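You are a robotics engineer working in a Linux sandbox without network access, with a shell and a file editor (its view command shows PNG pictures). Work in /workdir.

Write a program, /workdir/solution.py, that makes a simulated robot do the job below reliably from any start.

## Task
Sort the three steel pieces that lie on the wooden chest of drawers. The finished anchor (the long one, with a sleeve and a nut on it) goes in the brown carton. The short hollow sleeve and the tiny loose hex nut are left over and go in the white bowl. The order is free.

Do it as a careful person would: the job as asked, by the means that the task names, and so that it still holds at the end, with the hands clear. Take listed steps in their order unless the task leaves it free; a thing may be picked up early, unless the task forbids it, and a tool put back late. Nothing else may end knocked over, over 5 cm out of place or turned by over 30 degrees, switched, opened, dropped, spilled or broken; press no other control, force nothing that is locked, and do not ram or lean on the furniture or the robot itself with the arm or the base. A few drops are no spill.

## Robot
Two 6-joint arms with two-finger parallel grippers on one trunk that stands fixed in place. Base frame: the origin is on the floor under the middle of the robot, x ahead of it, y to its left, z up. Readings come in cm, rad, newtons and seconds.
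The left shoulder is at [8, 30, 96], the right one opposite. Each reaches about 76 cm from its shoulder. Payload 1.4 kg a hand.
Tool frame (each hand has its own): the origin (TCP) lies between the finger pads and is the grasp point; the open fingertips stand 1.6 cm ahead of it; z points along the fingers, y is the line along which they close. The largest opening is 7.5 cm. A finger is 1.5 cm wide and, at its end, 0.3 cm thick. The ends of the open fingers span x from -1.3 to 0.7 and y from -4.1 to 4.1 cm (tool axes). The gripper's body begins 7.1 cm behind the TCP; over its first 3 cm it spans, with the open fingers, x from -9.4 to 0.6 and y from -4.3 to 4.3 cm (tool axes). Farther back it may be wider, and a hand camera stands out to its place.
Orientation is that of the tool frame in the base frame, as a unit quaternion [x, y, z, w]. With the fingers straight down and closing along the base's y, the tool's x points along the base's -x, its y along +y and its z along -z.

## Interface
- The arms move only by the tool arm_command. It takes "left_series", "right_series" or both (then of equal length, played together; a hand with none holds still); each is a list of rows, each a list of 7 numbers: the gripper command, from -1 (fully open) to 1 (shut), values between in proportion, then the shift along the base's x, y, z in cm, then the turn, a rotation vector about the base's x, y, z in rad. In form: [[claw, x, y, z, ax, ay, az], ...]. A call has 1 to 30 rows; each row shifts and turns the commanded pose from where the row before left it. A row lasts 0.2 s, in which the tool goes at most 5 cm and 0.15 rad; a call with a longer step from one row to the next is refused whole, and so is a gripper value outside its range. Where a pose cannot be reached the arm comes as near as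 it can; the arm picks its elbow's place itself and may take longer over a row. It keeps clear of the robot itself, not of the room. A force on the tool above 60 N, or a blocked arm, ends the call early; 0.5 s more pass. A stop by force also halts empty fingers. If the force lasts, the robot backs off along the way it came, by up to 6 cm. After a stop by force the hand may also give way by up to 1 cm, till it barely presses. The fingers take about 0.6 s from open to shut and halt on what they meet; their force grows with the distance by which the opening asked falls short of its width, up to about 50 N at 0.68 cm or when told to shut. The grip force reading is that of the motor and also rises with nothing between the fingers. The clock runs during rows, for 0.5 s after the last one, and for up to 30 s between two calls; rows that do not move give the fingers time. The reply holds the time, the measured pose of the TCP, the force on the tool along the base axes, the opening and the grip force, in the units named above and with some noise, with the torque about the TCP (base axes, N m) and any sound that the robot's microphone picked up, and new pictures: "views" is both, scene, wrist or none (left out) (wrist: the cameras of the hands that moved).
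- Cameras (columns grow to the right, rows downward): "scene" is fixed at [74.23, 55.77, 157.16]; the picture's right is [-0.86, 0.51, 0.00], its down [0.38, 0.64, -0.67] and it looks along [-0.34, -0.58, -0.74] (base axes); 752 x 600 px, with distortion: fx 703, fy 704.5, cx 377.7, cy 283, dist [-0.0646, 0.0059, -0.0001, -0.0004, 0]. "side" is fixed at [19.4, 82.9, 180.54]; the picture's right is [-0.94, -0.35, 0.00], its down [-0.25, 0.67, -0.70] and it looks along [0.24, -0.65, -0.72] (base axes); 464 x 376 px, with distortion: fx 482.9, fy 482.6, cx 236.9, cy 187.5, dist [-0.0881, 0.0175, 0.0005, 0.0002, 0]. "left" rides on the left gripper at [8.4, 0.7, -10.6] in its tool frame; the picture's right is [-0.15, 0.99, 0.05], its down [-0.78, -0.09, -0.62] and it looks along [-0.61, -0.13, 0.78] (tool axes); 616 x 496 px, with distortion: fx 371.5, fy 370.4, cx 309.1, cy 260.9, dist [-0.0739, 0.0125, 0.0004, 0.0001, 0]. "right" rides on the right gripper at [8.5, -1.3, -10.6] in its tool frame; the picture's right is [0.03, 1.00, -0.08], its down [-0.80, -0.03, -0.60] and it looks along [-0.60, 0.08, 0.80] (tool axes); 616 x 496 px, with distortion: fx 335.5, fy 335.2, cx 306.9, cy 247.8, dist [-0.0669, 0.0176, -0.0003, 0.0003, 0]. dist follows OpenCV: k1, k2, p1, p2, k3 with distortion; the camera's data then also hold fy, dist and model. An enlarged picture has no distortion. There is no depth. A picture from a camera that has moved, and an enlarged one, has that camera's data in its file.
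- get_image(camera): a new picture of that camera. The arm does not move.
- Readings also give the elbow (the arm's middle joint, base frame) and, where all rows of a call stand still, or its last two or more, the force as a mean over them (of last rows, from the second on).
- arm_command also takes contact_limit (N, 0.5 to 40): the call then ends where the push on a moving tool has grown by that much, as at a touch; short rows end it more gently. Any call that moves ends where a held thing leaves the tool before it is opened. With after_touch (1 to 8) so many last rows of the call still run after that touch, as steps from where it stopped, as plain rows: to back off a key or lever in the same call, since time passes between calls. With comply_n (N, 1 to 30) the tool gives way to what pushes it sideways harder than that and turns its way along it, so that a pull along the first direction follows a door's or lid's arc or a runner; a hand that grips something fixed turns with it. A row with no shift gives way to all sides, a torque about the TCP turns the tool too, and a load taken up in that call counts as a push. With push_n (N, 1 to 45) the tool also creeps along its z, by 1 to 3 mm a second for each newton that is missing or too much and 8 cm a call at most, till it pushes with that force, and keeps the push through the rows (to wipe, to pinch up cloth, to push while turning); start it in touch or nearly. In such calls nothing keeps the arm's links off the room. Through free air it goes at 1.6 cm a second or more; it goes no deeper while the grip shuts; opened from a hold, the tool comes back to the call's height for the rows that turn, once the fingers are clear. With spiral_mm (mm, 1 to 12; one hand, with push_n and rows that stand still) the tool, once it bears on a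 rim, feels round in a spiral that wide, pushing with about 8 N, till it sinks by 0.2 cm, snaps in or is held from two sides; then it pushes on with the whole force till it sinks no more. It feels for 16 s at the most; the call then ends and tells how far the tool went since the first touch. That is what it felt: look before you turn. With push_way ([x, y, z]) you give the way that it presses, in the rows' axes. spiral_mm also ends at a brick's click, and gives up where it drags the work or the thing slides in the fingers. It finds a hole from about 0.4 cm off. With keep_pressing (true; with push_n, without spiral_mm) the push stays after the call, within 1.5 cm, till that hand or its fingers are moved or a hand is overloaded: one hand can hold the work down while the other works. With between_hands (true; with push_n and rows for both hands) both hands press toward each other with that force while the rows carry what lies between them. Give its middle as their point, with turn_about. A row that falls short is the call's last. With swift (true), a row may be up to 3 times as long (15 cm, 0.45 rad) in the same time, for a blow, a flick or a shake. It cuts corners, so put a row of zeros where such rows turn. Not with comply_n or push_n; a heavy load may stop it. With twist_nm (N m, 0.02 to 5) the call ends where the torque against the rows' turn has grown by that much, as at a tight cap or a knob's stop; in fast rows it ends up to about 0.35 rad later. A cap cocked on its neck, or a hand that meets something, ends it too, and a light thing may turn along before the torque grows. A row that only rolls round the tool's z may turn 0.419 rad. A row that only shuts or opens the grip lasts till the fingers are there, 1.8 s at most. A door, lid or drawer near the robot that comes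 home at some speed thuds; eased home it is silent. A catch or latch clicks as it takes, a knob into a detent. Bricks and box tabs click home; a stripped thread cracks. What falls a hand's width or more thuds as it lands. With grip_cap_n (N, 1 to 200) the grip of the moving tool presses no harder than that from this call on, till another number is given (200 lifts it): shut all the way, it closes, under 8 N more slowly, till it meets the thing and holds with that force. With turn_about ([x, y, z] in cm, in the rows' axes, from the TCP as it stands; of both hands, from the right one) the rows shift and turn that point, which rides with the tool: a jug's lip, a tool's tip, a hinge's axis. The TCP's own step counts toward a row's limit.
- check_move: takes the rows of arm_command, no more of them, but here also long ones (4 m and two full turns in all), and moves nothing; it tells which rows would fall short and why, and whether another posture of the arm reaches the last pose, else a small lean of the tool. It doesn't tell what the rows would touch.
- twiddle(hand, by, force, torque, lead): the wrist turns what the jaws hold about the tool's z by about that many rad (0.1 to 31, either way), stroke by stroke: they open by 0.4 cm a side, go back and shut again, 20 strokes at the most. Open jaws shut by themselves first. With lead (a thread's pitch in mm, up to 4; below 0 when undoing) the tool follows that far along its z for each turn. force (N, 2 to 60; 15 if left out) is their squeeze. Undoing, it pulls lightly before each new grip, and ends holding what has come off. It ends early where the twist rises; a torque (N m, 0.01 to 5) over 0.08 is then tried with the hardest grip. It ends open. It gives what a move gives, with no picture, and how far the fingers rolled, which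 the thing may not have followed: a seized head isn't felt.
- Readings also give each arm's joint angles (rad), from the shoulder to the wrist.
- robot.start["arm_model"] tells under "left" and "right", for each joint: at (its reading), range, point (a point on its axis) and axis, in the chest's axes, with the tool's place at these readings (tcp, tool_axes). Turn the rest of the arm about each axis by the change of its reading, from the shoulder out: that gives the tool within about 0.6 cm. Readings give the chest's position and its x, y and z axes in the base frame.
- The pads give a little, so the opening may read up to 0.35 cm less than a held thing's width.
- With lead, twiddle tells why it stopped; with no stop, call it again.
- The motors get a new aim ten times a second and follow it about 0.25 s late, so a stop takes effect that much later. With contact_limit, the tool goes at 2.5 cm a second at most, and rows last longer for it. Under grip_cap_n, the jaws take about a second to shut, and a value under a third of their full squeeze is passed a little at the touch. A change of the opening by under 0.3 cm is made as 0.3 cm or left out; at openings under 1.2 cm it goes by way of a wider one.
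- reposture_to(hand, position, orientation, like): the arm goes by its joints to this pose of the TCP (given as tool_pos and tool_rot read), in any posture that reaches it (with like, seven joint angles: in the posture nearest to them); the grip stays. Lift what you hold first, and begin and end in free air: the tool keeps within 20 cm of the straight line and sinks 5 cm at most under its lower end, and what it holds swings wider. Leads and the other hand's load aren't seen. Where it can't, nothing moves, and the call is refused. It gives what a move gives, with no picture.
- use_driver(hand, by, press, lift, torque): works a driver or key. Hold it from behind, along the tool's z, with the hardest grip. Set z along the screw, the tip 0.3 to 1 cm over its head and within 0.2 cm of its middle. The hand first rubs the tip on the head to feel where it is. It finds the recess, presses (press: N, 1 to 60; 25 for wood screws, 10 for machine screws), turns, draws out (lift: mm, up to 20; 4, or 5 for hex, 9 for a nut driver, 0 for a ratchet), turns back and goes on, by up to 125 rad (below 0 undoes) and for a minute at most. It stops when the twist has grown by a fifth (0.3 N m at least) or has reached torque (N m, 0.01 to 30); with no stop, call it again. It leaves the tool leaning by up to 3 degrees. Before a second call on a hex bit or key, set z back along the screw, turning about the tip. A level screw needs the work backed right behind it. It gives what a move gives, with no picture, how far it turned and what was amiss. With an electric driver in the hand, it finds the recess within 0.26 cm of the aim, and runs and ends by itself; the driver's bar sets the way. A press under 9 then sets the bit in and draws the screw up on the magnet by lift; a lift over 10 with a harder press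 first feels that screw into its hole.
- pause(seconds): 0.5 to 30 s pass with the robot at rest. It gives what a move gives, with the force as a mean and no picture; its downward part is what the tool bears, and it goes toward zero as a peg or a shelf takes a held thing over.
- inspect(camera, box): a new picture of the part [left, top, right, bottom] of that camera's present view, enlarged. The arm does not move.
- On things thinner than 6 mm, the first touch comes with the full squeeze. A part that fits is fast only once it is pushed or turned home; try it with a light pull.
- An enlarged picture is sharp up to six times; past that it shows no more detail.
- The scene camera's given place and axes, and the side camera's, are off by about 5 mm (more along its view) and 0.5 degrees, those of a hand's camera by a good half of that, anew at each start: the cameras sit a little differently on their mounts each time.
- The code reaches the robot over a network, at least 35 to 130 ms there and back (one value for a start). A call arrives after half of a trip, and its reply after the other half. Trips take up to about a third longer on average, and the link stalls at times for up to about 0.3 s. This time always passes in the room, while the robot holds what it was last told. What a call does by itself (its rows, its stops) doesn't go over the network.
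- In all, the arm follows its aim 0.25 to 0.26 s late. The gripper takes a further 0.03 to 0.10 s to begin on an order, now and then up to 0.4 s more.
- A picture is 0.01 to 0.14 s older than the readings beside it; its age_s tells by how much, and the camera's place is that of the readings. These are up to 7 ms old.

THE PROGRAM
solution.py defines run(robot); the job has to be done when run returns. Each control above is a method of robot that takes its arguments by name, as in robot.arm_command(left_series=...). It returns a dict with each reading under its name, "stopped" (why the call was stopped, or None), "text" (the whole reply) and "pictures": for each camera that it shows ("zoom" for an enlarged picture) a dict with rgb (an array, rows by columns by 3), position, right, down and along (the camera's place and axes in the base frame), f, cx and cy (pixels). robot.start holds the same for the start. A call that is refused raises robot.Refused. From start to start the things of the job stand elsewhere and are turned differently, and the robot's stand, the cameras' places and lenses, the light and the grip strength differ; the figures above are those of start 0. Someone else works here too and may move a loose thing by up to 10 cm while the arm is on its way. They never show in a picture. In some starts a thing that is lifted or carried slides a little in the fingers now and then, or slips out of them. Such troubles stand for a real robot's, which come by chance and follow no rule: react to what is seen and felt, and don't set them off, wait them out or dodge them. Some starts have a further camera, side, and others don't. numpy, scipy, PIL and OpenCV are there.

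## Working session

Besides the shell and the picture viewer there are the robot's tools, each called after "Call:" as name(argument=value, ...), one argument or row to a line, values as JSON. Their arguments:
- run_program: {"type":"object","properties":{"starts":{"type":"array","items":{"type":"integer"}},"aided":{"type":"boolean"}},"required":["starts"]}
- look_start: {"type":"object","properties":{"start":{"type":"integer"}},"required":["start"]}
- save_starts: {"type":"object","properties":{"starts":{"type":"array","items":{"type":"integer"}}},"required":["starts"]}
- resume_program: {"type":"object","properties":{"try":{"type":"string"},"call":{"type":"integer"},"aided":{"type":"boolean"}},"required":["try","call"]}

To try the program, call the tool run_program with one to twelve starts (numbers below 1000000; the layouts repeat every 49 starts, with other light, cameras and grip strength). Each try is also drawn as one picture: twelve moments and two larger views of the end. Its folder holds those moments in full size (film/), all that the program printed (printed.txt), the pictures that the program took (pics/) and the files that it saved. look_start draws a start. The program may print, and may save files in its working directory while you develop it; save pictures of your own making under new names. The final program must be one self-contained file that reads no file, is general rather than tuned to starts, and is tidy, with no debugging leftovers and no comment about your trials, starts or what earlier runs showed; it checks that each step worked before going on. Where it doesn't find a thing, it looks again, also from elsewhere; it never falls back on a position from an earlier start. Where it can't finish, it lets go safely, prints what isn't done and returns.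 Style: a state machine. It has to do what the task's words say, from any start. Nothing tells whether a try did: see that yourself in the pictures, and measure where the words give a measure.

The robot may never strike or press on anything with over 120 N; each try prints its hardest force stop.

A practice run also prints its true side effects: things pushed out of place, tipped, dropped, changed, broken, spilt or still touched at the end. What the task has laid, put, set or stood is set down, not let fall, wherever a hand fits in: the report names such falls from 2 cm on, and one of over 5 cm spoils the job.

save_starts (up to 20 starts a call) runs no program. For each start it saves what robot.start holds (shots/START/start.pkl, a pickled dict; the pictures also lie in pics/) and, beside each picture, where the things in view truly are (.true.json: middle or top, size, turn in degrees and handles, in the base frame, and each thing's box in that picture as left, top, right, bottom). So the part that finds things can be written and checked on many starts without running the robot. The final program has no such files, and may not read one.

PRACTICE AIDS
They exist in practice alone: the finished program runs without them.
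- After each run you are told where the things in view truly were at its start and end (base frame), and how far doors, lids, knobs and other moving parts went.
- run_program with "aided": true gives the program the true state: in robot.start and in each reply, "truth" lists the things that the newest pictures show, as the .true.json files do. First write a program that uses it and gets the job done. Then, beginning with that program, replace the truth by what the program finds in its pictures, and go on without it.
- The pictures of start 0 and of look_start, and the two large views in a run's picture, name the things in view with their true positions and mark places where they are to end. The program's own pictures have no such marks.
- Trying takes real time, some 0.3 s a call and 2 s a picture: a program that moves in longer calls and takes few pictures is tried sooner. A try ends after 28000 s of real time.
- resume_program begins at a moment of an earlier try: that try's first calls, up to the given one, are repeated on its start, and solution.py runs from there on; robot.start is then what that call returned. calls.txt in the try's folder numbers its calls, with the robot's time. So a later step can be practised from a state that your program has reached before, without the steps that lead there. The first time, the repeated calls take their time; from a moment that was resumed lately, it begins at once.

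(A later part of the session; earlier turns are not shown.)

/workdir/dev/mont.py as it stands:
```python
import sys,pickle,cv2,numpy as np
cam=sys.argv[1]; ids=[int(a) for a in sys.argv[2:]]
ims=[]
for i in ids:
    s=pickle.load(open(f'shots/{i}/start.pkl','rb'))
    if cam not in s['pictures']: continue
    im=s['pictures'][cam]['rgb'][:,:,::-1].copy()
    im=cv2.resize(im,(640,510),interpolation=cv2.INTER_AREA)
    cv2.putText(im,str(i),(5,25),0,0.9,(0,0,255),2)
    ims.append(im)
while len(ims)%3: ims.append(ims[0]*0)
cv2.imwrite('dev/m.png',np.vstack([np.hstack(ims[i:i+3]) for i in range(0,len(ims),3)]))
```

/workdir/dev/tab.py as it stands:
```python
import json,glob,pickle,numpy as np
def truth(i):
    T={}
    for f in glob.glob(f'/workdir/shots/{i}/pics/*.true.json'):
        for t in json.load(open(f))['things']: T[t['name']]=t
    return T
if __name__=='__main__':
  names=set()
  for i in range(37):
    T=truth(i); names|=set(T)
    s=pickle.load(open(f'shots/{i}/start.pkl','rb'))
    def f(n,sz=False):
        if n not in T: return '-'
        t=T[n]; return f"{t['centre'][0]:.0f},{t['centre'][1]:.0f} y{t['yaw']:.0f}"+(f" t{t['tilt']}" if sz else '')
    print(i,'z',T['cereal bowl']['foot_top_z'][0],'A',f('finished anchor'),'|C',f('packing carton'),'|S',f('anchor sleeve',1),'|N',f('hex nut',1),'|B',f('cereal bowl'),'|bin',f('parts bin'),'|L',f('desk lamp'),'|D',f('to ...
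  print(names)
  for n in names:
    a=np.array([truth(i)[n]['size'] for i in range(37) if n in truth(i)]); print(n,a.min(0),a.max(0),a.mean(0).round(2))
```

```bash
cd /workdir; sed -i "s/t\['yaw'\]/t.get('yaw',999)/; s/t\['tilt'\]/t.get('tilt')/" dev/tab.py; python3 dev/tab.py; cat shots/0/pics/000_side.true.json
```

```text
0 z 83.2 A 50,23 y-84 |C 65,23 y87 |S 56,-13 y-84 t90 |N 50,-11 y177 t0 |B 64,0 y180 |bin 56,38 y-63 |L 75,-22 y-104 |D 61,9 y999 True [31 30 88] [ 40 -30  88]
1 z 91.8 A 44,13 y-94 |C 63,11 y-116 |S 44,-28 y-94 t90 |N 39,-22 y-102 t0 |B 53,-14 y66 |bin 53,30 y-92 |L 63,-40 y-114 |D - True [ 31  30 103] [ 24 -46 103]
2 z 84.2 A 51,20 y-86 |C 69,21 y50 |S 55,-16 y-86 t90 |N 48,-10 y-89 t0 |B 66,1 y-110 |bin 59,38 y-79 |L 74,-26 y-106 |D 61,6 y999 True [39 30 90] [ 40 -30  88]
3 z 92.6 A 47,18 y-93 |C 64,16 y-116 |S 47,-23 y-93 t90 |N 43,-13 y-120 t0 |B 59,-5 y91 |bin 64,37 y-88 |L - |D - True [ 31  30 103] [ 24 -46 103]
4 z 91.3 A 50,12 y-94 |C 62,6 y67 |S 49,-28 y-94 t90 |N 44,-23 y-98 t0 |B 65,-14 y-1 |bin 67,32 y-94 |L - |D 59,-6 y999 True [31 30 89] [ 31 -30  88]
5 z 84.0 A 47,10 y-93 |C 65,5 y-132 |S 47,-27 y-93 t90 |N 43,-24 y-53 t0 |B 53,-8 y-21 |bin 60,25 y-70 |L 64,-39 y-113 |D 56,-6 y999 True [31 30 88] [ 40 -30  88]
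6 z 83.3 A 45,14 y-85 |C 56,17 y129 |S 50,-22 y-85 t90 |N 44,-19 y-53 t0 |B 60,-6 y-131 |bin 55,34 y-85 |L 69,-31 y-105 |D 56,-0 y999 True [31 30 88] [ 39 -30  88]
7 z 92.4 A 57,21 y-86 |C 75,25 y20 |S 62,-20 y-86 t90 |N 53,-11 y135 t0 |B 63,-4 y104 |bin 69,42 y-86 |L - |D 69,4 y999 True [40 30 89] [ 40 -30  89]
8 z 81.3 A 48,16 y-84 |C 62,22 y0 |S 54,-19 y-84 t90 |N 50,-10 y93 t0 |B 63,-4 y-102 |bin 58,35 y-84 |L 73,-28 y-104 |D 59,2 y999 True [40 30 89] [ 40 -30  88]
9 z 82.9 A 42,18 y-86 |C 59,16 y-139 |S 46,-18 y-86 t90 |N 40,-14 y-58 t0 |B 53,-5 y62 |bin 54,37 y-94 |L 65,-28 y-106 |D 53,3 y999 True [31 30 89] [ 40 -30  89]
10 z 82.2 A 48,11 y-91 |C 64,12 y-88 |S 50,-25 y-91 t90 |N 44,-23 y-73 t0 |B 64,-11 y115 |bin 62,30 y-93 |L 67,-36 y-111 |D 57,-4 y999 True [40 30 89] [ 40 -30  88]
11 z 88.8 A 53,19 y-95 |C 62,14 y66 |S 51,-20 y-95 t90 |N 47,-18 y51 t0 |B 66,-5 y-3 |bin 67,33 y-129 |L 69,-33 y-115 |D 61,2 y999 True [40 30 89] [ 31 -30  88]
12 z 81.2 A 43,14 y-87 |C 63,12 y9 |S 47,-22 y-87 t90 |N 41,-16 y150 t0 |B 56,-6 y65 |bin 51,31 y-74 |L 65,-32 y-107 |D 53,-1 y999 True [30 30 89] [ 31 -30  88]
13 z 89.1 A 45,18 y-91 |C 57,18 y-122 |S 47,-22 y-91 t90 |N 44,-14 y115 t0 |B 59,-5 y-176 |bin 58,38 y-91 |L 66,-33 y-111 |D 55,1 y999 True [31 30 88] [ 31 -30  88]
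14 z 82.5 A 48,7 y-93 |C 61,2 y-110 |S 48,-29 y-93 t90 |N 42,-22 y36 t0 |B 61,-17 y93 |bin 58,25 y-92 |L 65,-41 y-113 |D 56,-9 y999 True [39 30 89] [ 40 -30  89]
15 z 91.4 A 47,16 y-88 |C 61,16 y102 |S 50,-25 y-88 t90 |N 45,-18 y-66 t0 |B 67,-5 y162 |bin 57,37 y-94 |L - |D 58,-1 y999 True [30 25 88] [ 30 -30  88]
16 z 89.2 A 45,11 y-90 |C 56,-1 y-161 |S 47,-28 y-90 t90 |N 41,-23 y-121 t0 |B 58,-16 y-84 |bin 56,30 y-96 |L 66,-40 y-110 |D 55,-6 y999 True [31 30 88] [ 31 -30  88]
17 z 88.5 A 46,15 y-96 |C 59,11 y-174 |S 44,-24 y-96 t90 |N 43,-14 y-24 t0 |B 55,-8 y-23 |bin 55,32 y-81 |L 62,-37 y-116 |D 54,-2 y999 True [31 30 89] [ 31 -30  88]
18 z 93.3 A 49,20 y-89 |C 69,16 y141 |S 52,-20 y-89 t90 |N 47,-14 y-98 t0 |B 60,-5 y-64 |bin 58,39 y-108 |L - |D 60,3 y999 True [31 30 89] [ 31 -30  88]
19 z 78.9 A 52,2 y-97 |C 67,-3 y-26 |S 50,-33 y-97 t90 |N 45,-28 y-146 t0 |B 58,-18 y-164 |bin 61,18 y-95 |L 65,-45 y-117 |D 59,-14 y999 True [40 30 89] [ 40 -30  88]
20 z 82.2 A 51,15 y-83 |C 67,17 y-98 |S 57,-21 y-83 t90 |N 49,-12 y18 t0 |B 61,-7 y82 |bin 58,32 y-71 |L 76,-30 y-103 |D 62,1 y999 True [31 30 88] [ 40 -30  88]
21 z 80.8 A 44,8 y-95 |C 58,8 y-35 |S 43,-28 y-95 t90 |N 40,-22 y78 t0 |B 54,-12 y149 |bin 57,25 y-95 |L 60,-40 y-115 |D 52,-8 y999 True [40 30 89] [ 31 -30  88]
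22 z 91.8 A 50,23 y-84 |C 66,25 y98 |S 56,-17 y-84 t90 |N 47,-15 y-33 t0 |B 65,0 y-142 |bin 57,44 y-95 |L 77,-27 y-104 |D 62,7 y999 True [30 30 89] [ 40 -30  89]
23 z 81.5 A 43,19 y-88 |C 57,12 y4 |S 46,-17 y-88 t90 |N 45,-12 y-14 t0 |B 56,-5 y-77 |bin 50,34 y-92 |L 64,-26 y-108 |D 53,4 y999 True [40 30 88] [ 39 -30  87]
24 z 89.6 A 46,19 y-93 |C 58,15 y-88 |S 46,-20 y-93 t90 |N 40,-10 y-90 t0 |B 65,-5 y142 |bin 54,37 y-98 |L 65,-33 y-113 |D 56,2 y999 True [30 25 89] [ 31 -30  88]
25 z 91.7 A 56,21 y-92 |C 74,15 y-45 |S 57,-20 y-92 t90 |N 55,-11 y-46 t0 |B 74,-5 y160 |bin 68,38 y-90 |L 76,-32 y-112 |D 66,4 y999 True [40 30 89] [ 40 -30  88]
26 z 80.7 A 52,11 y-95 |C 66,9 y-24 |S 50,-24 y-95 t90 |N 48,-16 y-62 t0 |B 68,-12 y158 |bin 66,28 y-95 |L 67,-36 y-115 |D 60,-5 y999 True [40 30 89] [ 40 -30  88]
27 z 82.9 A 50,12 y-97 |C 62,7 y-165 |S 48,-24 y-97 t90 |N 45,-15 y145 t0 |B 61,-11 y-101 |bin 62,28 y-87 |L 64,-36 y-117 |D 58,-4 y999 True [40 30 89] [ 40 -30  89]
28 z 88.6 A 48,13 y-94 |C 67,16 y1 |S 48,-27 y-94 t90 |N 42,-22 y-26 t0 |B 58,-10 y140 |bin 62,32 y-93 |L 66,-39 y-114 |D 58,-4 y999 True [31 30 88] [ 30 -30  88]
29 z 83.6 A 44,21 y-87 |C 64,10 y88 |S 48,-16 y-87 t90 |N 44,-11 y106 t0 |B 56,-6 y-69 |bin 52,38 y-73 |L 66,-26 y-107 |D 54,6 y999 True [31 30 88] [ 40 -30  88]
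30 z 91.5 A 49,8 y-93 |C 64,4 y-101 |S 48,-32 y-93 t90 |N 46,-22 y-11 t0 |B 64,-14 y176 |bin 59,24 y-72 |L - |D 58,-10 y999 True [31 30 88] [ 30 -30  88]
31 z 89.8 A 49,20 y-87 |C 50,10 y-100 |S 53,-19 y-87 t90 |N 45,-14 y170 t0 |B 65,-1 y9 |bin 61,35 y-75 |L - |D 60,4 y999 True [31 30 88] [ 31 -30  88]
32 z 91.1 A 50,18 y-86 |C 71,11 y-159 |S 55,-22 y-86 t90 |N 50,-18 y-146 t0 |B 71,-9 y168 |bin 57,39 y-84 |L 76,-33 y-106 |D 62,2 y999 True [30 25 89] [ 39 -30  89]
33 z 82.7 A 49,8 y-97 |C 63,1 y4 |S 47,-28 y-97 t90 |N 41,-25 y-13 t0 |B 52,-12 y-43 |bin 60,23 y-87 |L 63,-41 y-117 |D 57,-8 y999 True [31 30 88] [ 40 -30  88]
34 z 89.6 A 45,17 y-84 |C 60,16 y153 |S 52,-22 y-84 t90 |N 51,-14 y-7 t0 |B 64,-5 y133 |bin 52,37 y-93 |L - |D 57,2 y999 True [30 25 88] [ 31 -30  88]
35 z 83.0 A 44,16 y-89 |C 61,14 y131 |S 46,-21 y-89 t90 |N 38,-14 y124 t0 |B 56,-2 y-170 |bin 53,32 y-98 |L 64,-31 y-109 |D 54,1 y999 True [31 30 88] [ 40 -30  88]
36 z 92.1 A 50,10 y-95 |C 63,4 y133 |S 48,-30 y-95 t90 |N 50,-22 y89 t0 |B 69,-16 y-165 |bin 63,26 y-52 |L - |D 59,-8 y999 True [31 30 88] [ 31 -30  88]
{'mug', 'sponge', 'top chest drawer', 'parts bin', 'finished anchor', 'anchor sleeve', 'desk lamp', 'desk lamp switch', 'desk lamp cord', 'second chest drawer', 'hex nut', 'cereal bowl', 'packing carton'}
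mug [10.2  6.8  8.3] [12.   8.1  9.8] [11.1   7.46  9.09]
{"time_s": 0.0, "things": [{"name": "finished anchor", "centre": [50.0, 23.0, 83.8], "size": [1.6, 1.6, 6.1], "yaw": -84.0, "tilt": 88, "foot_top_z": [82.7, 85.0], "box": [204, 265, 217, 271]}, {"name": "packing carton", "centre": [65.0, 23.4, 85.8], "size": [11.3, 8.5, 5.2], "yaw": 87.0, "tilt": 0, "foot_top_z": [83.2, 88.4], "box": [119, 219, 173, 255]}, {"name": "anchor sleeve", "centre": [56.0, -13.4, 83.7], "size": [1.1, 1.1, 4.1], "yaw": -84.0, "tilt": 90, "foot_top_z": [82.9, 84.5], "box": [227, 161, 242, 167]}, {"name": "cereal bowl", "centre": [64.3, 0.3, 86.2], "size": [13.4, 13.2, 6.1], "yaw": 180.0, "tilt": 0, "foot_top_z": [83.2, 89.3], "box": [163, 158, 212, 198]}, {"name": "hex nut", "centre": [50.0, -11.2, 83.5], "size": [1.4, 1.2, 0.6], "yaw": 177.0, "tilt": 0, "foot_top_z": [83.2, 83.8]}, {"name": "parts bin", "centre": [55.8, 37.5, 89.7], "size": [13.8, 23.9, 13.0], "yaw": -63.0, "tilt": 0, "foot_top_z": [83.2, 96.2], "handles": [[45.5, 32.2, 89.9]], "box": [85, 247, 210, 344]}, {"name": "desk lamp", "centre": [75.1, -22.1, 105.3], "size": [16.5, 36.2, 44.2], "yaw": -104.0, "tilt": 0, "foot_top_z": [83.2, 127.4], "box": [135, 5, 239, 139]}, {"name": "desk lamp switch", "centre": [80.8, -28.2, 85.3], "handles": [[80.8, -28.2, 85.6]], "moves": "slides", "axis": [0.0, 0.0, -1.0], "now": -0.0, "shut_open": [0.0, 0.2]}, {"name": "top chest drawer", "centre": [61.3, 8.6, 70.6], "handles": [[41.2, 28.6, 72.6], [46.1, -15.2, 72.6]], "moves": "slides", "axis": [-0.99, -0.11, 0.0], "now": 0.0, "shut_open": [0.0, 36.2], "box": [199, 148, 273, 387]}]}Traceback (most recent call last):
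  File "/workdir/dev/tab.py", line 18, in <module>
    a=np.array([truth(i)[n]['size'] for i in range(37) if n in truth(i)]); print(n,a.min(0),a.max(0),a.mean(0).round(2))
                ~~~~~~~~~~~^^^^^^^^
KeyError: 'size'
```

```bash
cd /workdir; cat > dev/tab2.py <<'E'
from tab import *
for n in ['sponge','parts bin','finished anchor','anchor sleeve','desk lamp','hex nut','cereal bowl','packing carton']:
    a=np.array([truth(i)[n]['size'] for i in range(37) if n in truth(i)]); print(n,a.min(0),a.max(0),a.mean(0).round(2))
for i in range(0,37,3):
    s=pickle.load(open(f'/workdir/shots/{i}/start.pkl','rb'))
    from scipy.spatial.transform import Rotation as R
    o=[]
    for h in ('left','right'):
        p=s['pictures'][h]; Rm=R.from_quat(s[h+'_tool_rot']).as_matrix()
        o+= [np.round(Rm.T@(p['position']-s[h+'_tool_pos']),1),np.round(Rm.T@p['along'],2),p['f']]
    print(i,s['pictures']['scene']['position'].round(),s['pictures']['scene']['f'],s['pictures']['side']['position'].round(),s['pictures']['side']['f'],*o)
E
python3 dev/tab2.py; python3 dev/mont.py side 19 20 21 22 23 24 25 31 36
```

```text
Traceback (most recent call last):
  File "/workdir/dev/tab2.py", line 3, in <module>
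    a=np.array([truth(i)[n]['size'] for i in range(37) if n in truth(i)]); print(n,a.min(0),a.max(0),a.mean(0).round(2))
                ~~~~~~~~~~~^^^^^^^^
KeyError: 'size'
```

View /workdir/dev/m.png

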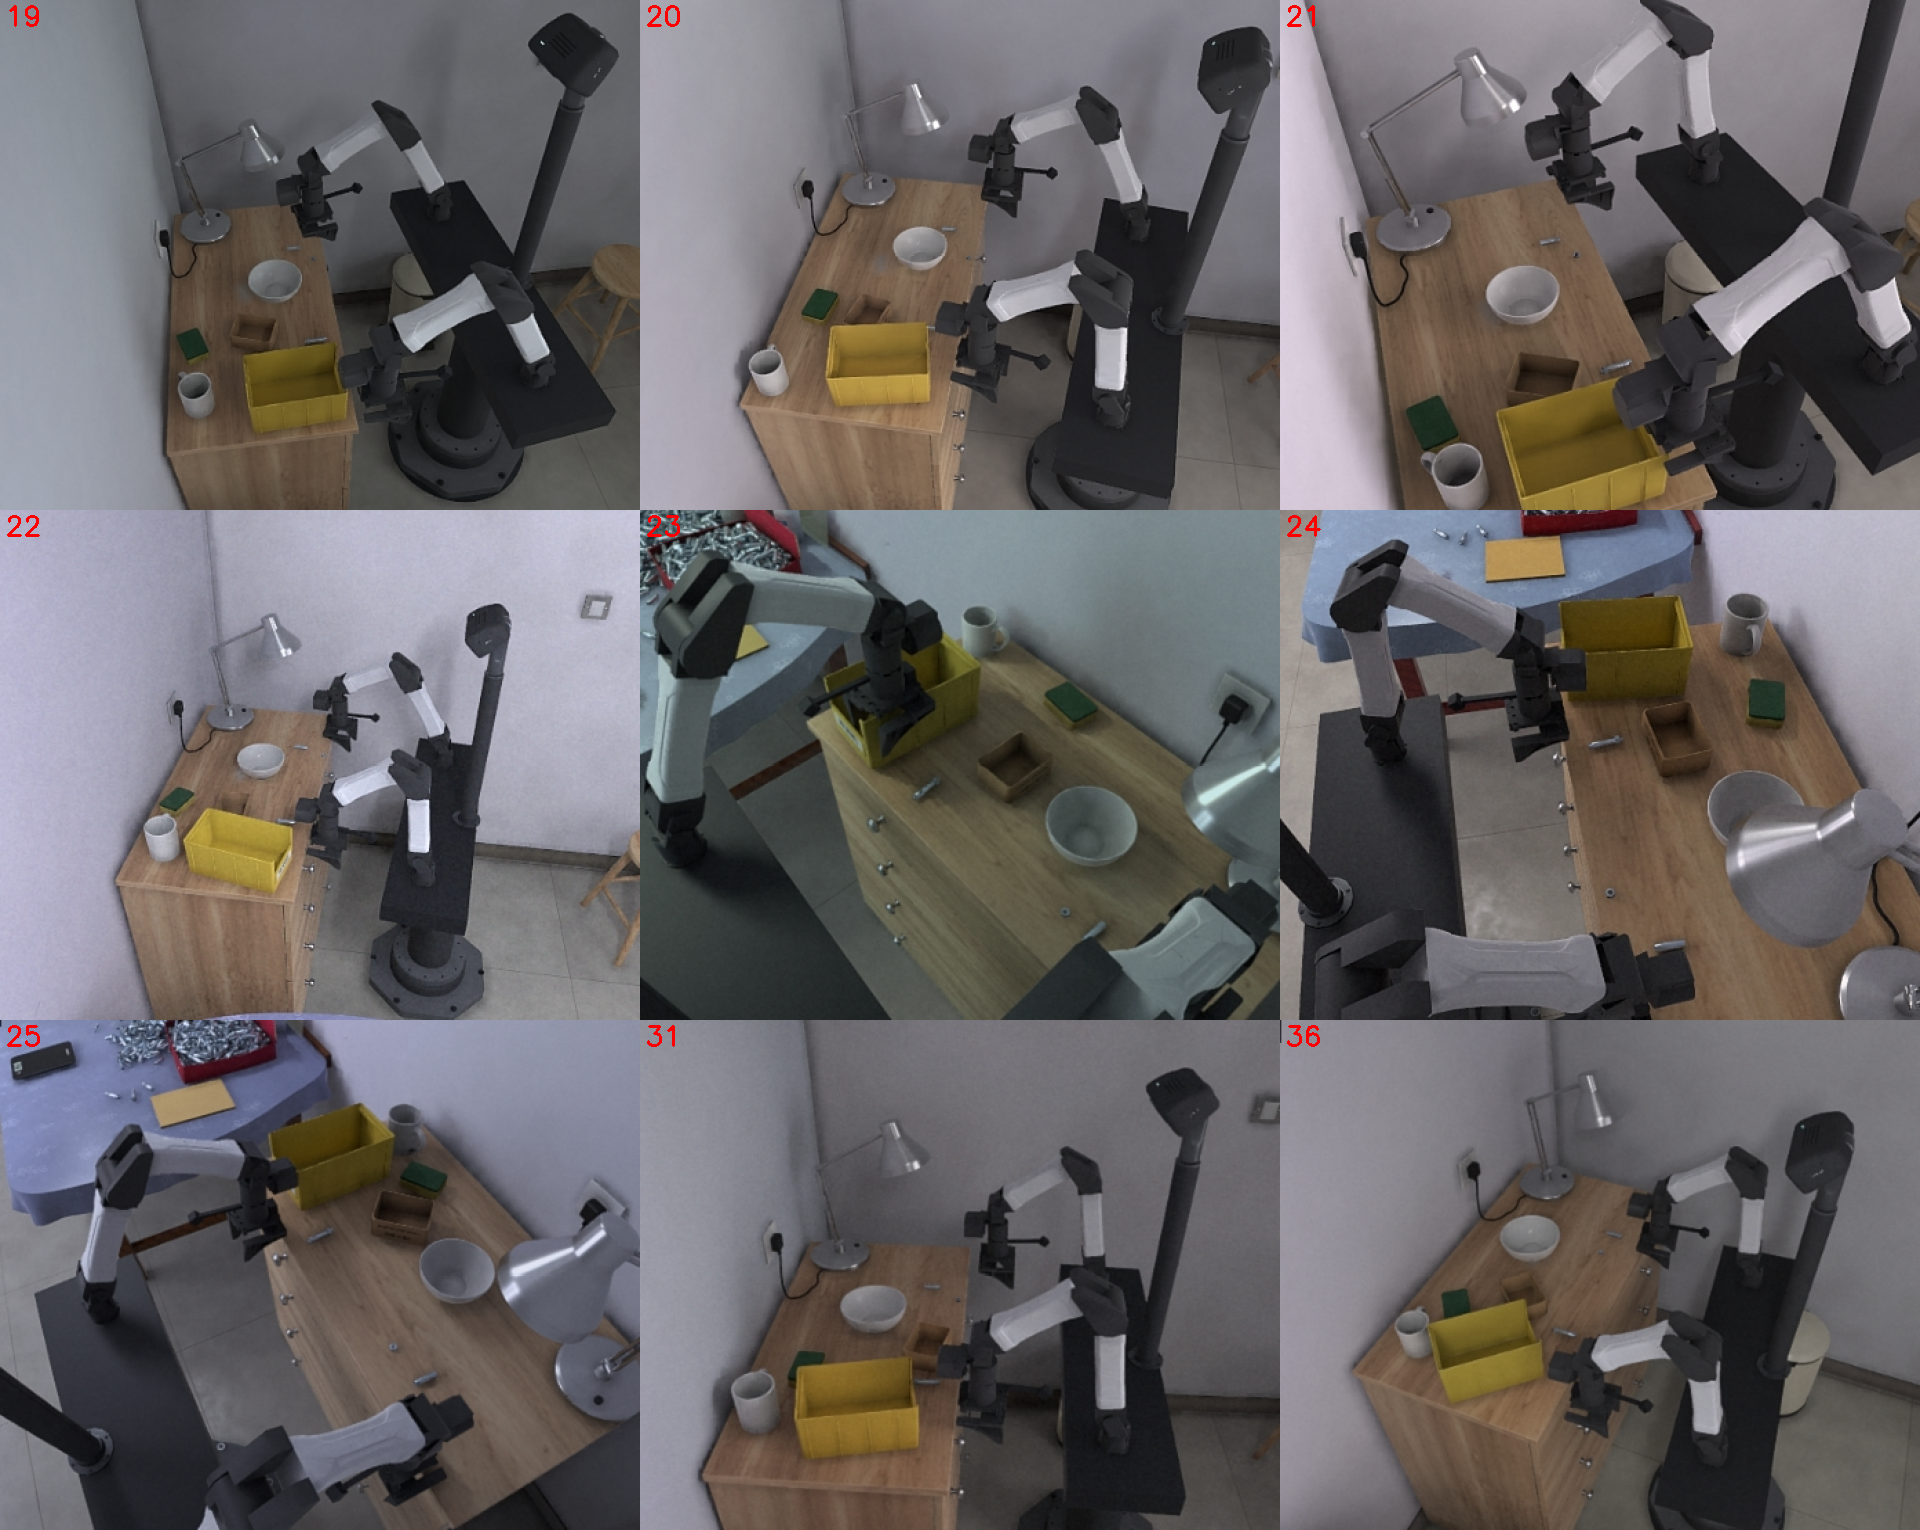

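```bash
cd /workdir; sed -i "s/if n in truth(i)\]/if 'size' in truth(i).get(n,{})]/; s/'sponge',//" dev/tab2.py; python3 dev/tab2.py
cat > solution.py <<'E'
import pickle, numpy as np
from scipy.spatial.transform import Rotation as Rot
LOG=[]
def rec(tag,r):
    LOG.append((tag,r)); 
    print(tag, r.get('time_s'), r.get('stopped'), *[f"{k}={r.get(k)}" for k in ('left_tool_pos','left_tool_rot','right_tool_pos','right_tool_rot','right_ft_force','right_grip_width','right_finger_force')])
    return r
def run(robot):
    rec('start',robot.start)
    def rows(g,d,w=(0,0,0),n=None):
        d=np.array(d,float); w=np.array(w,float)
        n=n or int(max(np.linalg.norm(d)/3,np.linalg.norm(w)/0.12,0))+1
        return [[g,*(d/n),*(w/n)]]*n
    r=rec('a',robot.arm_command(left_series=rows(-1,(0,0,18),n=8),right_series=rows(-1,(-10,0,0),n=8)))
    print(r['text']); print(r.keys())
    r=rec('zero',robot.arm_command(left_series=rows(-1,(0,0,0),n=2),right_series=rows(-1,(0,0,0),n=2)))
    r=rec('zero',robot.arm_command(left_series=rows(-1,(0,0,0),n=2),right_series=rows(-1,(0,0,0),n=2)))
    r=rec('b',robot.arm_command(left_series=rows(-1,(0,-12,0),n=8),right_series=rows(-1,(0,15,18),n=8),views='both'))
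    print(r['text']); print(r['truth'])
    r=rec('c',robot.arm_command(left_series=rows(0,(8,0,0),n=8),right_series=rows(0,(8,0,0),n=8),views='wrist'))
    r=rec('d',robot.arm_command(left_series=rows(1,(0,0,-4),n=8),right_series=rows(1,(0,0,-8),n=8),views='both'))
    r=rec('e',robot.arm_command(left_series=rows(-1,(-12,20,4),n=8),right_series=rows(0.3,(0,15,0),n=8),views='both'))
    def zoom(r,tag):
        p=robot.start['pictures']['scene']
        q=np.array(r['right_tool_pos'])+Rot.from_quat(r['right_tool_rot']).apply([-3,0,-11])-p['position']
        u=p['cx']+p['f']*(q@p['right'])/(q@p['along']); v=p['cy']+p['f']*(q@p['down'])/(q@p['along'])
        s=170
        z=robot.inspect(camera='scene',box=[int(max(0,u-s)),int(max(0,v-s)),int(min(751,u+s)),int(min(599,v+s))])
        LOG.append((tag,z)); print(z['text'],{k:(v if k!='rgb' else v.shape) for k,v in z['pictures']['zoom'].items()})
    zoom(r,'z0')
    print(robot.check_move(right_series=[[0,10,0,0,0,0,0]]*3)['text'])
    r=rec('f',robot.arm_command(right_series=rows(-1,(0,0,0),(0,0,1.0)),views='wrist')); zoom(r,'z1')
    r=rec('g',robot.arm_command(right_series=rows(-1,(0,0,0),(0,0,1.4)),views='wrist')); zoom(r,'z2')
    r=rec('h',robot.arm_command(right_series=rows(0.3,(0,0,0),(0,0,-1.6)),views='wrist'))
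    r=rec('i',robot.arm_command(right_series=rows(0.3,(5,5,6),np.array((0.72,-0.7,0))*0.7),views='both')); zoom(r,'z3')
    for i in range(6):
        r=rec('small',robot.arm_command(right_series=rows(0.3,(0,0,-0.2))))
    for i in range(6):
        r=rec('small',robot.arm_command(right_series=rows(0.3,(0,0,0.2))))
    for i in range(6):
        r=rec('small',robot.arm_command(right_series=rows(0.3,(0,-0.2,0))))
    pickle.dump(LOG,open('log.pkl','wb'))
E
```

```text
parts bin [13.1 21.  11.1] [17.2 26.5 14.3] [14.91 23.69 12.55]
finished anchor [1.5 1.5 5.8] [1.7 1.7 6.8] [1.61 1.61 6.3 ]
anchor sleeve [1.1 1.1 3.9] [1.3 1.3 4.5] [1.15 1.15 4.23]
desk lamp [15.7 34.4 42. ] [18.2 39.9 48.7] [16.8  36.92 45.05]
hex nut [1.4 1.2 0.6] [1.6 1.4 0.6] [1.48 1.28 0.6 ]
cereal bowl [13.3 13.1  6.1] [17.1 16.8  7.7] [15.07 14.83  6.89]
packing carton [10.7  8.   4.9] [12.8  9.6  5.9] [11.64  8.73  5.33]
0 [ 74.  56. 157.] 703.0 [ 19.  83. 181.] 482.9 [  8.4   0.6 -10.7] [-0.61 -0.13  0.78] 371.5 [  8.5  -1.3 -10.7] [-0.6   0.08  0.8 ] 335.5
3 [ 72.  53. 170.] 702.7 [ -6. -55. 170.] 334.3 [  8.3   0.8 -11.2] [-0.58 -0.12  0.8 ] 349.9 [  8.1  -0.8 -10.7] [-0.6   0.05  0.79] 330.7
6 [ 66.  62. 150.] 776.1 [ 40. 100. 222.] 478.1 [  8.3   0.3 -10.9] [-0.57 -0.    0.82] 378.2 [  7.9  -0.4 -10.4] [-0.63  0.01  0.78] 356.9
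9 [ 43.  50. 164.] 736.3 [ 44.  97. 222.] 492.6 [  8.1   0.2 -11. ] [-0.56 -0.11  0.82] 368.7 [  8.   -0.7 -11.1] [-0.59  0.06  0.8 ] 339.6
12 [ 66.  52. 158.] 753.3 [  5.  41. 160.] 468.1 [  7.6   1.1 -10.8] [-0.57 -0.1   0.82] 348.0 [  8.4  -0.4 -10.9] [-0.68  0.03  0.74] 334.7
15 [ 77.  42. 175.] 720.6 [ 39. -55. 175.] 423.1 [  7.7   1.  -10.9] [-0.64 -0.03  0.77] 355.4 [  7.8  -1.1 -10.8] [-0.6   0.09  0.79] 309.0
18 [ 18. -42. 180.] 521.0 [ 66.  64. 168.] 464.0 [  7.7   0.7 -10.8] [-0.56  0.    0.83] 340.4 [  8.3  -0.9 -11.1] [-0.63  0.1   0.77] 388.2
21 [ 23.  44. 163.] 594.3 [ 74.  75. 178.] 502.5 [  8.5   1.2 -11.2] [-0.59 -0.04  0.8 ] 312.4 [  8.1  -0.7 -11. ] [-0.54  0.05  0.84] 377.4
24 [ 63.  50. 170.] 743.5 [ 30. -49. 176.] 442.6 [  8.9   1.  -11.2] [-0.54 -0.09  0.83] 337.3 [  8.3  -0.4 -10.8] [-0.6  -0.01  0.8 ] 352.5
27 [ 40.  46. 167.] 776.1 [ 35.  91. 226.] 468.7 [  8.3   1.2 -10.9] [-0.65 -0.05  0.76] 384.0 [  8.3  -0.8 -10.8] [-0.63  0.06  0.78] 328.0
30 [ 13.  60. 160.] 529.3 [ 33. 137. 191.] 468.7 [  8.    0.9 -11.2] [-0.56 -0.03  0.83] 327.9 [  8.3  -0.9 -10.6] [-0.55  0.02  0.84] 385.4
33 [ 43.  68. 145.] 745.8 [ 42. 133. 184.] 478.1 [  8.1   0.5 -10.9] [-0.62 -0.11  0.78] 390.2 [  8.1  -0.6 -11.1] [-0.64  0.03  0.77] 355.9
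36 [ 31.  50. 180.] 753.3 [  8. 109. 223.] 468.7 [  8.4   0.6 -10.8] [-0.59 -0.11  0.8 ] 346.2 [  8.1  -0.3 -11.1] [-0.65  0.02  0.76] 380.7
```

Call:
run_program(
  starts=[0],
  aided=true,
)

```text
start 0: the program ran to its end; ended at 37 s after 34 calls; force stops 0; side effects: none; picture: runs/003_start0/film.png
truly, at the start (base frame, cm): finished anchor middle [50.0, 23.0, 83.8], turned -84.0 degrees; packing carton middle [65.0, 23.4, 85.8], turned 87.0 degrees; anchor sleeve middle [56.0, -13.4, 83.7], turned -84.0 degrees; cereal bowl middle [64.3, 0.3, 86.2], turned 180.0 degrees; hex nut middle [50.0, -11.2, 83.5], turned 177.0 degrees; parts bin middle [55.8, 37.5, 89.7], turned -63.0 degrees; desk lamp middle [75.1, -22.1, 105.3], turned -104.0 degrees; desk lamp switch middle [80.8, -28.2, 85.3], slid to -0.0 (shut 0.0, open 0.2); top chest drawer middle [61.3, 8.6, 70.6], slid to 0.0 (shut 0.0, open 36.2)
truly, at the end (base frame, cm): finished anchor middle [50.0, 23.0, 83.8], turned -84.0 degrees; packing carton middle [65.0, 23.4, 85.8], turned 87.0 degrees; anchor sleeve middle [56.0, -13.4, 83.7], turned -84.0 degrees; cereal bowl middle [64.3, 0.3, 86.2], turned 180.0 degrees; hex nut middle [50.0, -11.2, 83.5], turned 177.0 degrees; parts bin middle [55.8, 37.5, 89.7], turned -63.0 degrees; top chest drawer middle [61.3, 8.6, 70.6], slid to 0.0 (shut 0.0, open 36.2)
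truly, parts that move: desk lamp switch slides from 0 (shut) to 2 (open) mm: -0 at the start, -0 to -0 on the way, -0 at the end; top chest drawer slides from 0 (shut) to 362 (open) mm: 0 at the start, 0 to 0 on the way, 0 at the end
21.19, 38.05, 102.93] left_tool_rot=[-0.001, 1.0, 0.001, 0.007] right_tool_pos=[37.64, 1.85, 99.34] right_tool_rot=[-0.365, 0.867, 0.13, 0.312] right_ft_force=[-2.7, -0.9, -2.3] right_grip_width=2.59 right_finger_force=0.0
small 30.6 None left_tool_pos=[21.19, 38.05, 102.93] left_tool_rot=[-0.001, 1.0, 0.001, 0.007] right_tool_pos=[37.66, 1.88, 99.55] right_tool_rot=[-0.366, 0.867, 0.13, 0.313] right_ft_force=[-0.3, -0.4, -1.5] right_grip_width=2.59 right_finger_force=0.1
small 31.3 None left_tool_pos=[21.19, 38.05, 102.93] left_tool_rot=[-0.001, 1.0, 0.001, 0.007] right_tool_pos=[37.64, 1.86, 99.67] right_tool_rot=[-0.366, 0.867, 0.13, 0.312] right_ft_force=[-0.9, -0.6, -1.2] right_grip_width=2.59 right_finger_force=0.0
small 32.1 None left_tool_pos=[21.19, 38.05, 102.93] left_tool_rot=[-0.001, 1.0, 0.001, 0.007] right_tool_pos=[37.65, 1.9, 100.05] right_tool_rot=[-0.365, 0.867, 0.13, 0.313] right_ft_force=[-1.3, -0.2, -2.1] right_grip_width=2.59 right_finger_force=0.1
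small 32.9 None left_tool_pos=[21.19, 38.05, 102.93] left_tool_rot=[-0.001, 1.0, 0.001, 0.007] right_tool_pos=[37.69, 1.85, 100.08] right_tool_rot=[-0.365, 0.867, 0.131, 0.313] right_ft_force=[1.3, 1.2, -1.9] right_grip_width=2.59 right_finger_force=0.0
small 33.7 None left_tool_pos=[21.19, 38.05, 102.93] left_tool_rot=[-0.001, 1.0, 0.001, 0.007] right_tool_pos=[37.68, 1.79, 100.48] right_tool_rot=[-0.364, 0.866, 0.132, 0.317] right_ft_force=[2.7, 3.1, 0.9] right_grip_width=2.59 right_finger_force=0.0
small 34.5 None left_tool_pos=[21.19, 38.05, 102.93] left_tool_rot=[-0.001, 1.0, 0.001, 0.007] right_tool_pos=[37.8, 1.53, 100.49] right_tool_rot=[-0.364, 0.866, 0.133, 0.317] right_ft_force=[3.4, 2.9, 1.2] right_grip_width=2.59 right_finger_force=0.0
small 35.3 None left_tool_pos=[21.19, 38.05, 102.93] left_tool_rot=[-0.001, 1.0, 0.001, 0.007] right_tool_pos=[37.91, 1.39, 100.42] right_tool_rot=[-0.363, 0.866, 0.131, 0.317] right_ft_force=[2.3, 3.7, 1.3] right_grip_width=2.59 right_finger_force=0.1
small 36.1 None left_tool_pos=[21.19, 38.05, 102.93] left_tool_rot=[-0.001, 1.0, 0.001, 0.007] right_tool_pos=[37.95, 1.09, 100.43] right_tool_rot=[-0.363, 0.867, 0.131, 0.316] right_ft_force=[2.9, 3.5, 2.1] right_grip_width=2.59 right_finger_force=0.1
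small 36.9 None left_tool_pos=[21.19, 38.05, 102.93] left_tool_rot=[-0.001, 1.0, 0.001, 0.007] right_tool_pos=[37.9, 0.9, 100.37] right_tool_rot=[-0.363, 0.867, 0.13, 0.316] right_ft_force=[2.8, 4.3, 2.9] right_grip_width=2.59 right_finger_force=0.0
```

```bash
cd /workdir; ls runs/003_start0 runs/003_start0/pics | head -70 | tr '\n' ' '; grep -v '^small' runs/003_start0/printed.txt | cut -c1-420 | sed 's/_tool_/_/g'; grep '^small' runs/003_start0/printed.txt | sed 's/.*right_tool_pos=//; s/right_grip.*//'
```

```text
runs/003_start0: calls.txt film film.png log.pkl pics printed.txt solution.py  runs/003_start0/pics: 000_left.json 000_left.png 000_right.json 000_right.png 000_scene.json 000_scene.png 000_side.json 000_side.png 004_left.json 004_left.png 004_right.json 004_right.png 004_scene.json 004_scene.png 005_left.json 005_left.png 005_right.json 005_right.png 006_left.json 006_left.png 006_right.json 006_right.png 006_scene.json 006_scene.png 007_left.json 007_left.png 007_right.json 007_right.png 007_scene.json 007_scene.png 008_zoom.json 008_zoom.png 010_right.json 010_right.png 011_zoom.json 011_zoom.png 012_right.json 012_right.png 014_zoom.json 014_zoom.png 015_right.json 015_right.png 016_right.json 016_right.png 016_scene.json 016_scene.png 017_zoom.json 017_zoom.png start 0.0 None left_pos=[30.67, 30.04, 88.48] left_rot=[-0.001, 1.0, -0.003, 0.003] right_pos=[39.64, -30.3, 88.41] right_rot=[0.001, 1.0, -0.004, -0.001] right_ft_force=[-0.8, -0.1, -0.8] right_grip_width=7.49 right_finger_force=0.2
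a 2.0 None left_pos=[30.71, 30.11, 103.32] left_rot=[-0.001, 1.0, -0.003, 0.002] right_pos=[30.91, -30.32, 88.38] right_rot=[0.001, 1.0, -0.004, -0.005] right_ft_force=[4.3, -0.2, 0.9] right_grip_width=7.49 right_finger_force=0.0
time_s: 2.0
left_pos: [30.71, 30.11, 103.32]
left_rot: [-0.001, 1.0, -0.003, 0.002]
left_ft_force: [-2.9, -0.4, -2.6]
left_torque: [-0.01, -0.03, 0.01]
left_grip_width: 7.49
left_finger_force: 0.0
left_joint angles: [-0.007, 0.087, 0.0, 1.52, 1.529, 1.566, -0.005]
left_elbow: [10.3, 30.01, 122.32]
left hand out of reach, approached as far as the arm can: row 7 (row 7: joint 4 at its end (1 is at the shoulder); short by 0.8 cm and 0.0 rad)
right_pos: [30.91, -30.32, 88.38]
right_rot: [0.001, 1.0, -0.004, -0.005]
right_ft_force: [4.3, -0.2, 0.9]
right_torque: [-0.02, 0.05, -0.02]
right_grip_width: 7.49
right_finger_force: 0.0
right_joint angles: [-0.007, 0.164, 0.0, 2.042, 0.948, 1.578, -0.005]
right_elbow: [12.3, -29.99, 122.02]
left joints allow a turn about the tool's z of: [2.094, -2.094]
right joints allow a turn about the tool's z of: [2.094, -2.094]
chest position: [0.0, 0.03, 95.99]
chest axes: [[1.0, 0.0, 0.0], [0.0, 1.0, 0.0], [0.0, 0.0, 1.0]]
dict_keys(['stopped', 'text', 'time_s', 'left_pos', 'left_rot', 'left_ft_force', 'left_torque', 'left_grip_width', 'left_finger_force', 'left_joint angles', 'left_elbow', 'left hand out of reach, approached as far as the arm can', 'right_pos', 'right_rot', 'right_ft_force', 'right_torque', 'right_grip_width', 'right_finger_force', 'right_joint angles', 'right_elbow', "left joints allow a turn abou
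zero 3.0 None left_pos=[30.72, 30.11, 103.32] left_rot=[-0.001, 1.0, -0.003, 0.003] right_pos=[30.9, -30.32, 88.37] right_rot=[0.001, 1.0, -0.004, -0.006] right_ft_force=[3.5, -0.2, 0.6] right_grip_width=7.49 right_finger_force=0.0
zero 4.0 None left_pos=[30.72, 30.11, 103.32] left_rot=[-0.001, 1.0, -0.003, 0.003] right_pos=[30.9, -30.32, 88.37] right_rot=[0.001, 1.0, -0.004, -0.006] right_ft_force=[3.2, -1.1, -0.3] right_grip_width=7.49 right_finger_force=0.0
b 6.0 None left_pos=[30.59, 19.53, 103.37] left_rot=[0.0, 1.0, -0.006, 0.004] right_pos=[30.77, -18.34, 102.88] right_rot=[0.001, 1.0, -0.001, 0.0] right_ft_force=[-3.7, -1.9, -3.3] right_grip_width=7.49 right_finger_force=0.0
time_s: 6.0
left_pos: [30.59, 19.53, 103.37]
left_rot: [0.0, 1.0, -0.006, 0.004]
left_ft_force: [-5.7, 2.8, -4.1]
left_torque: [-0.04, 0.0, -0.06]
left_grip_width: 7.49
left_finger_force: 0.0
left_joint angles: [0.342, 0.147, 0.0, 1.452, 1.531, 1.562, 0.34]
left_elbow: [11.49, 27.99, 122.08]
right_pos: [30.77, -18.34, 102.88]
right_rot: [0.001, 1.0, -0.001, 0.0]
right_ft_force: [-3.7, -1.9, -3.3]
right_torque: [0.04, -0.01, 0.04]
right_grip_width: 7.49
right_finger_force: 0.0
right_joint angles: [0.38, 0.178, 0.0, 1.435, 1.529, 1.571, 0.382]
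right_elbow: [12.2, -27.5, 122.0]
right hand out of reach, approached as far as the arm can: row 7 (row 7: joint 4 at its end (1 is at the shoulder); short by 1.8 cm and 0.0 rad)
left joints allow a turn about the tool's z of: [2.443, -1.745]
right joints allow a turn about the tool's z of: [1.745, -2.618]
chest position: [0.0, 0.03, 95.99]
chest axes: [[1.0, 0.0, 0.0], [0.0, 1.0, 0.0], [0.0, 0.0, 1.0]]
[{'name': 'finished anchor', 'centre': [50.0, 23.0, 83.8], 'size': [1.6, 1.6, 6.1], 'yaw': -84.0, 'tilt': 88, 'foot_top_z': [82.7, 85.0]}, {'name': 'packing carton', 'centre': [65.0, 23.4, 85.8], 'size': [11.3, 8.5, 5.2], 'yaw': 87.0, 'tilt': 0, 'foot_top_z': [83.2, 88.4]}, {'name': 'anchor sleeve', 'centre': [56.0, -13.4, 83.7], 'size': [1.1, 1.1, 4.1], 'yaw': -84.0, 'tilt': 90, 'foot_top_z': [82.9, 84.5]}, {'name':
c 7.0 None left_pos=[31.46, 19.39, 103.24] left_rot=[-0.001, 1.0, -0.005, 0.005] right_pos=[32.57, -18.09, 102.75] right_rot=[0.001, 1.0, 0.0, 0.004] right_ft_force=[-6.6, -1.0, -3.9] right_grip_width=3.81 right_finger_force=0.1
d 9.2 None left_pos=[31.71, 19.53, 99.14] left_rot=[-0.003, 1.0, -0.004, 0.001] right_pos=[32.74, -18.11, 94.76] right_rot=[0.0, 1.0, -0.002, 0.0] right_ft_force=[2.1, 2.1, 1.5] right_grip_width=0.0 right_finger_force=38.3
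e 11.5 None left_pos=[21.19, 38.05, 102.93] left_rot=[-0.001, 1.0, 0.001, 0.007] right_pos=[32.85, -3.32, 94.86] right_rot=[0.0, 1.0, 0.003, 0.001] right_ft_force=[-6.5, -5.5, -2.4] right_grip_width=2.59 right_finger_force=0.1
1.94 times; it has an f, cx and cy of its own {'position': array([ 74.23,  55.77, 157.16]), 'right': array([-0.8621,  0.5068,  0.    ]), 'down': array([ 0.3762,  0.6399, -0.6701]), 'along': array([-0.3396, -0.5777, -0.7423]), 'f': 1362.9, 'cx': 325.5, 'cy': 556.2, 'age_s': 0.017, 'rgb': (599, 752, 3)}
right hand would fall short: row 1, 2, 3 (row 1: joint 4 at its end (1 is at the shoulder); short by 3.3 cm and 0.0 rad; no clear posture reaches the last pose from here)
f 14.1 None left_pos=[21.19, 38.05, 102.93] left_rot=[-0.001, 1.0, 0.001, 0.007] right_pos=[32.98, -3.35, 94.79] right_rot=[-0.475, 0.88, -0.001, 0.005] right_ft_force=[1.3, 1.2, 1.4] right_grip_width=7.46 right_finger_force=0.0
1.89 times; it has an f, cx and cy of its own {'position': array([ 74.23,  55.77, 157.16]), 'right': array([-0.8621,  0.5068,  0.    ]), 'down': array([ 0.3762,  0.6399, -0.6701]), 'along': array([-0.3396, -0.5777, -0.7423]), 'f': 1327.3, 'cx': 288.3, 'cy': 542.1, 'age_s': 0.019, 'rgb': (599, 752, 3)}
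g 17.2 None left_pos=[21.19, 38.05, 102.93] left_rot=[-0.001, 1.0, 0.001, 0.007] right_pos=[32.92, -3.31, 94.44] right_rot=[0.93, -0.367, 0.002, 0.003] right_ft_force=[6.5, 6.0, 1.0] right_grip_width=7.46 right_finger_force=0.0
1.94 times; it has an f, cx and cy of its own {'position': array([ 74.23,  55.77, 157.16]), 'right': array([-0.8621,  0.5068,  0.    ]), 'down': array([ 0.3762,  0.6399, -0.6701]), 'along': array([-0.3396, -0.5777, -0.7423]), 'f': 1364.1, 'cx': 236.1, 'cy': 558.0, 'age_s': 0.019, 'rgb': (599, 752, 3)}
h 20.7 None left_pos=[21.19, 38.05, 102.93] left_rot=[-0.001, 1.0, 0.001, 0.007] right_pos=[32.68, -3.12, 94.93] right_rot=[-0.393, 0.919, 0.0, 0.003] right_ft_force=[0.0, 0.0, 0.6] right_grip_width=2.59 right_finger_force=0.0
i 22.5 None left_pos=[21.19, 38.05, 102.93] left_rot=[-0.001, 1.0, 0.001, 0.007] right_pos=[37.64, 1.89, 100.15] right_rot=[-0.365, 0.867, 0.131, 0.312] right_ft_force=[0.3, 1.2, -0.5] right_grip_width=2.59 right_finger_force=0.0
2.14 times; it has an f, cx and cy of its own {'position': array([ 74.23,  55.77, 157.16]), 'right': array([-0.8621,  0.5068,  0.    ]), 'down': array([ 0.3762,  0.6399, -0.6701]), 'along': array([-0.3396, -0.5777, -0.7423]), 'f': 1503.0, 'cx': 274.5, 'cy': 613.8, 'age_s': 0.046, 'rgb': (599, 752, 3)}
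[37.68, 1.91, 100.12] right_tool_rot=[-0.366, 0.867, 0.131, 0.313] right_ft_force=[1.6, 2.4, 1.8] 
[37.69, 1.95, 100.06] right_tool_rot=[-0.366, 0.867, 0.131, 0.313] right_ft_force=[3.3, 2.3, 3.8] 
[37.67, 1.89, 99.83] right_tool_rot=[-0.366, 0.867, 0.131, 0.312] right_ft_force=[2.7, 2.4, 0.7] 
[37.69, 1.88, 99.74] right_tool_rot=[-0.365, 0.867, 0.131, 0.313] right_ft_force=[5.4, 5.5, 3.0] 
[37.67, 1.85, 99.47] right_tool_rot=[-0.365, 0.867, 0.131, 0.313] right_ft_force=[3.3, 3.8, 2.0] 
[37.56, 1.87, 99.2] right_tool_rot=[-0.366, 0.867, 0.131, 0.312] right_ft_force=[1.7, 0.9, 2.7] 
[37.59, 1.85, 99.23] right_tool_rot=[-0.366, 0.867, 0.131, 0.312] right_ft_force=[0.7, -0.1, -0.7] 
[37.61, 1.82, 99.23] right_tool_rot=[-0.366, 0.867, 0.131, 0.312] right_ft_force=[-0.4, 0.0, -2.3] 
[37.64, 1.85, 99.34] right_tool_rot=[-0.365, 0.867, 0.13, 0.312] right_ft_force=[-2.7, -0.9, -2.3] 
[37.66, 1.88, 99.55] right_tool_rot=[-0.366, 0.867, 0.13, 0.313] right_ft_force=[-0.3, -0.4, -1.5] 
[37.64, 1.86, 99.67] right_tool_rot=[-0.366, 0.867, 0.13, 0.312] right_ft_force=[-0.9, -0.6, -1.2] 
[37.65, 1.9, 100.05] right_tool_rot=[-0.365, 0.867, 0.13, 0.313] right_ft_force=[-1.3, -0.2, -2.1] 
[37.69, 1.85, 100.08] right_tool_rot=[-0.365, 0.867, 0.131, 0.313] right_ft_force=[1.3, 1.2, -1.9] 
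[37.68, 1.79, 100.48] right_tool_rot=[-0.364, 0.866, 0.132, 0.317] right_ft_force=[2.7, 3.1, 0.9] 
[37.8, 1.53, 100.49] right_tool_rot=[-0.364, 0.866, 0.133, 0.317] right_ft_force=[3.4, 2.9, 1.2] 
[37.91, 1.39, 100.42] right_tool_rot=[-0.363, 0.866, 0.131, 0.317] right_ft_force=[2.3, 3.7, 1.3] 
[37.95, 1.09, 100.43] right_tool_rot=[-0.363, 0.867, 0.131, 0.316] right_ft_force=[2.9, 3.5, 2.1] 
[37.9, 0.9, 100.37] right_tool_rot=[-0.363, 0.867, 0.13, 0.316] right_ft_force=[2.8, 4.3, 2.9] 
```

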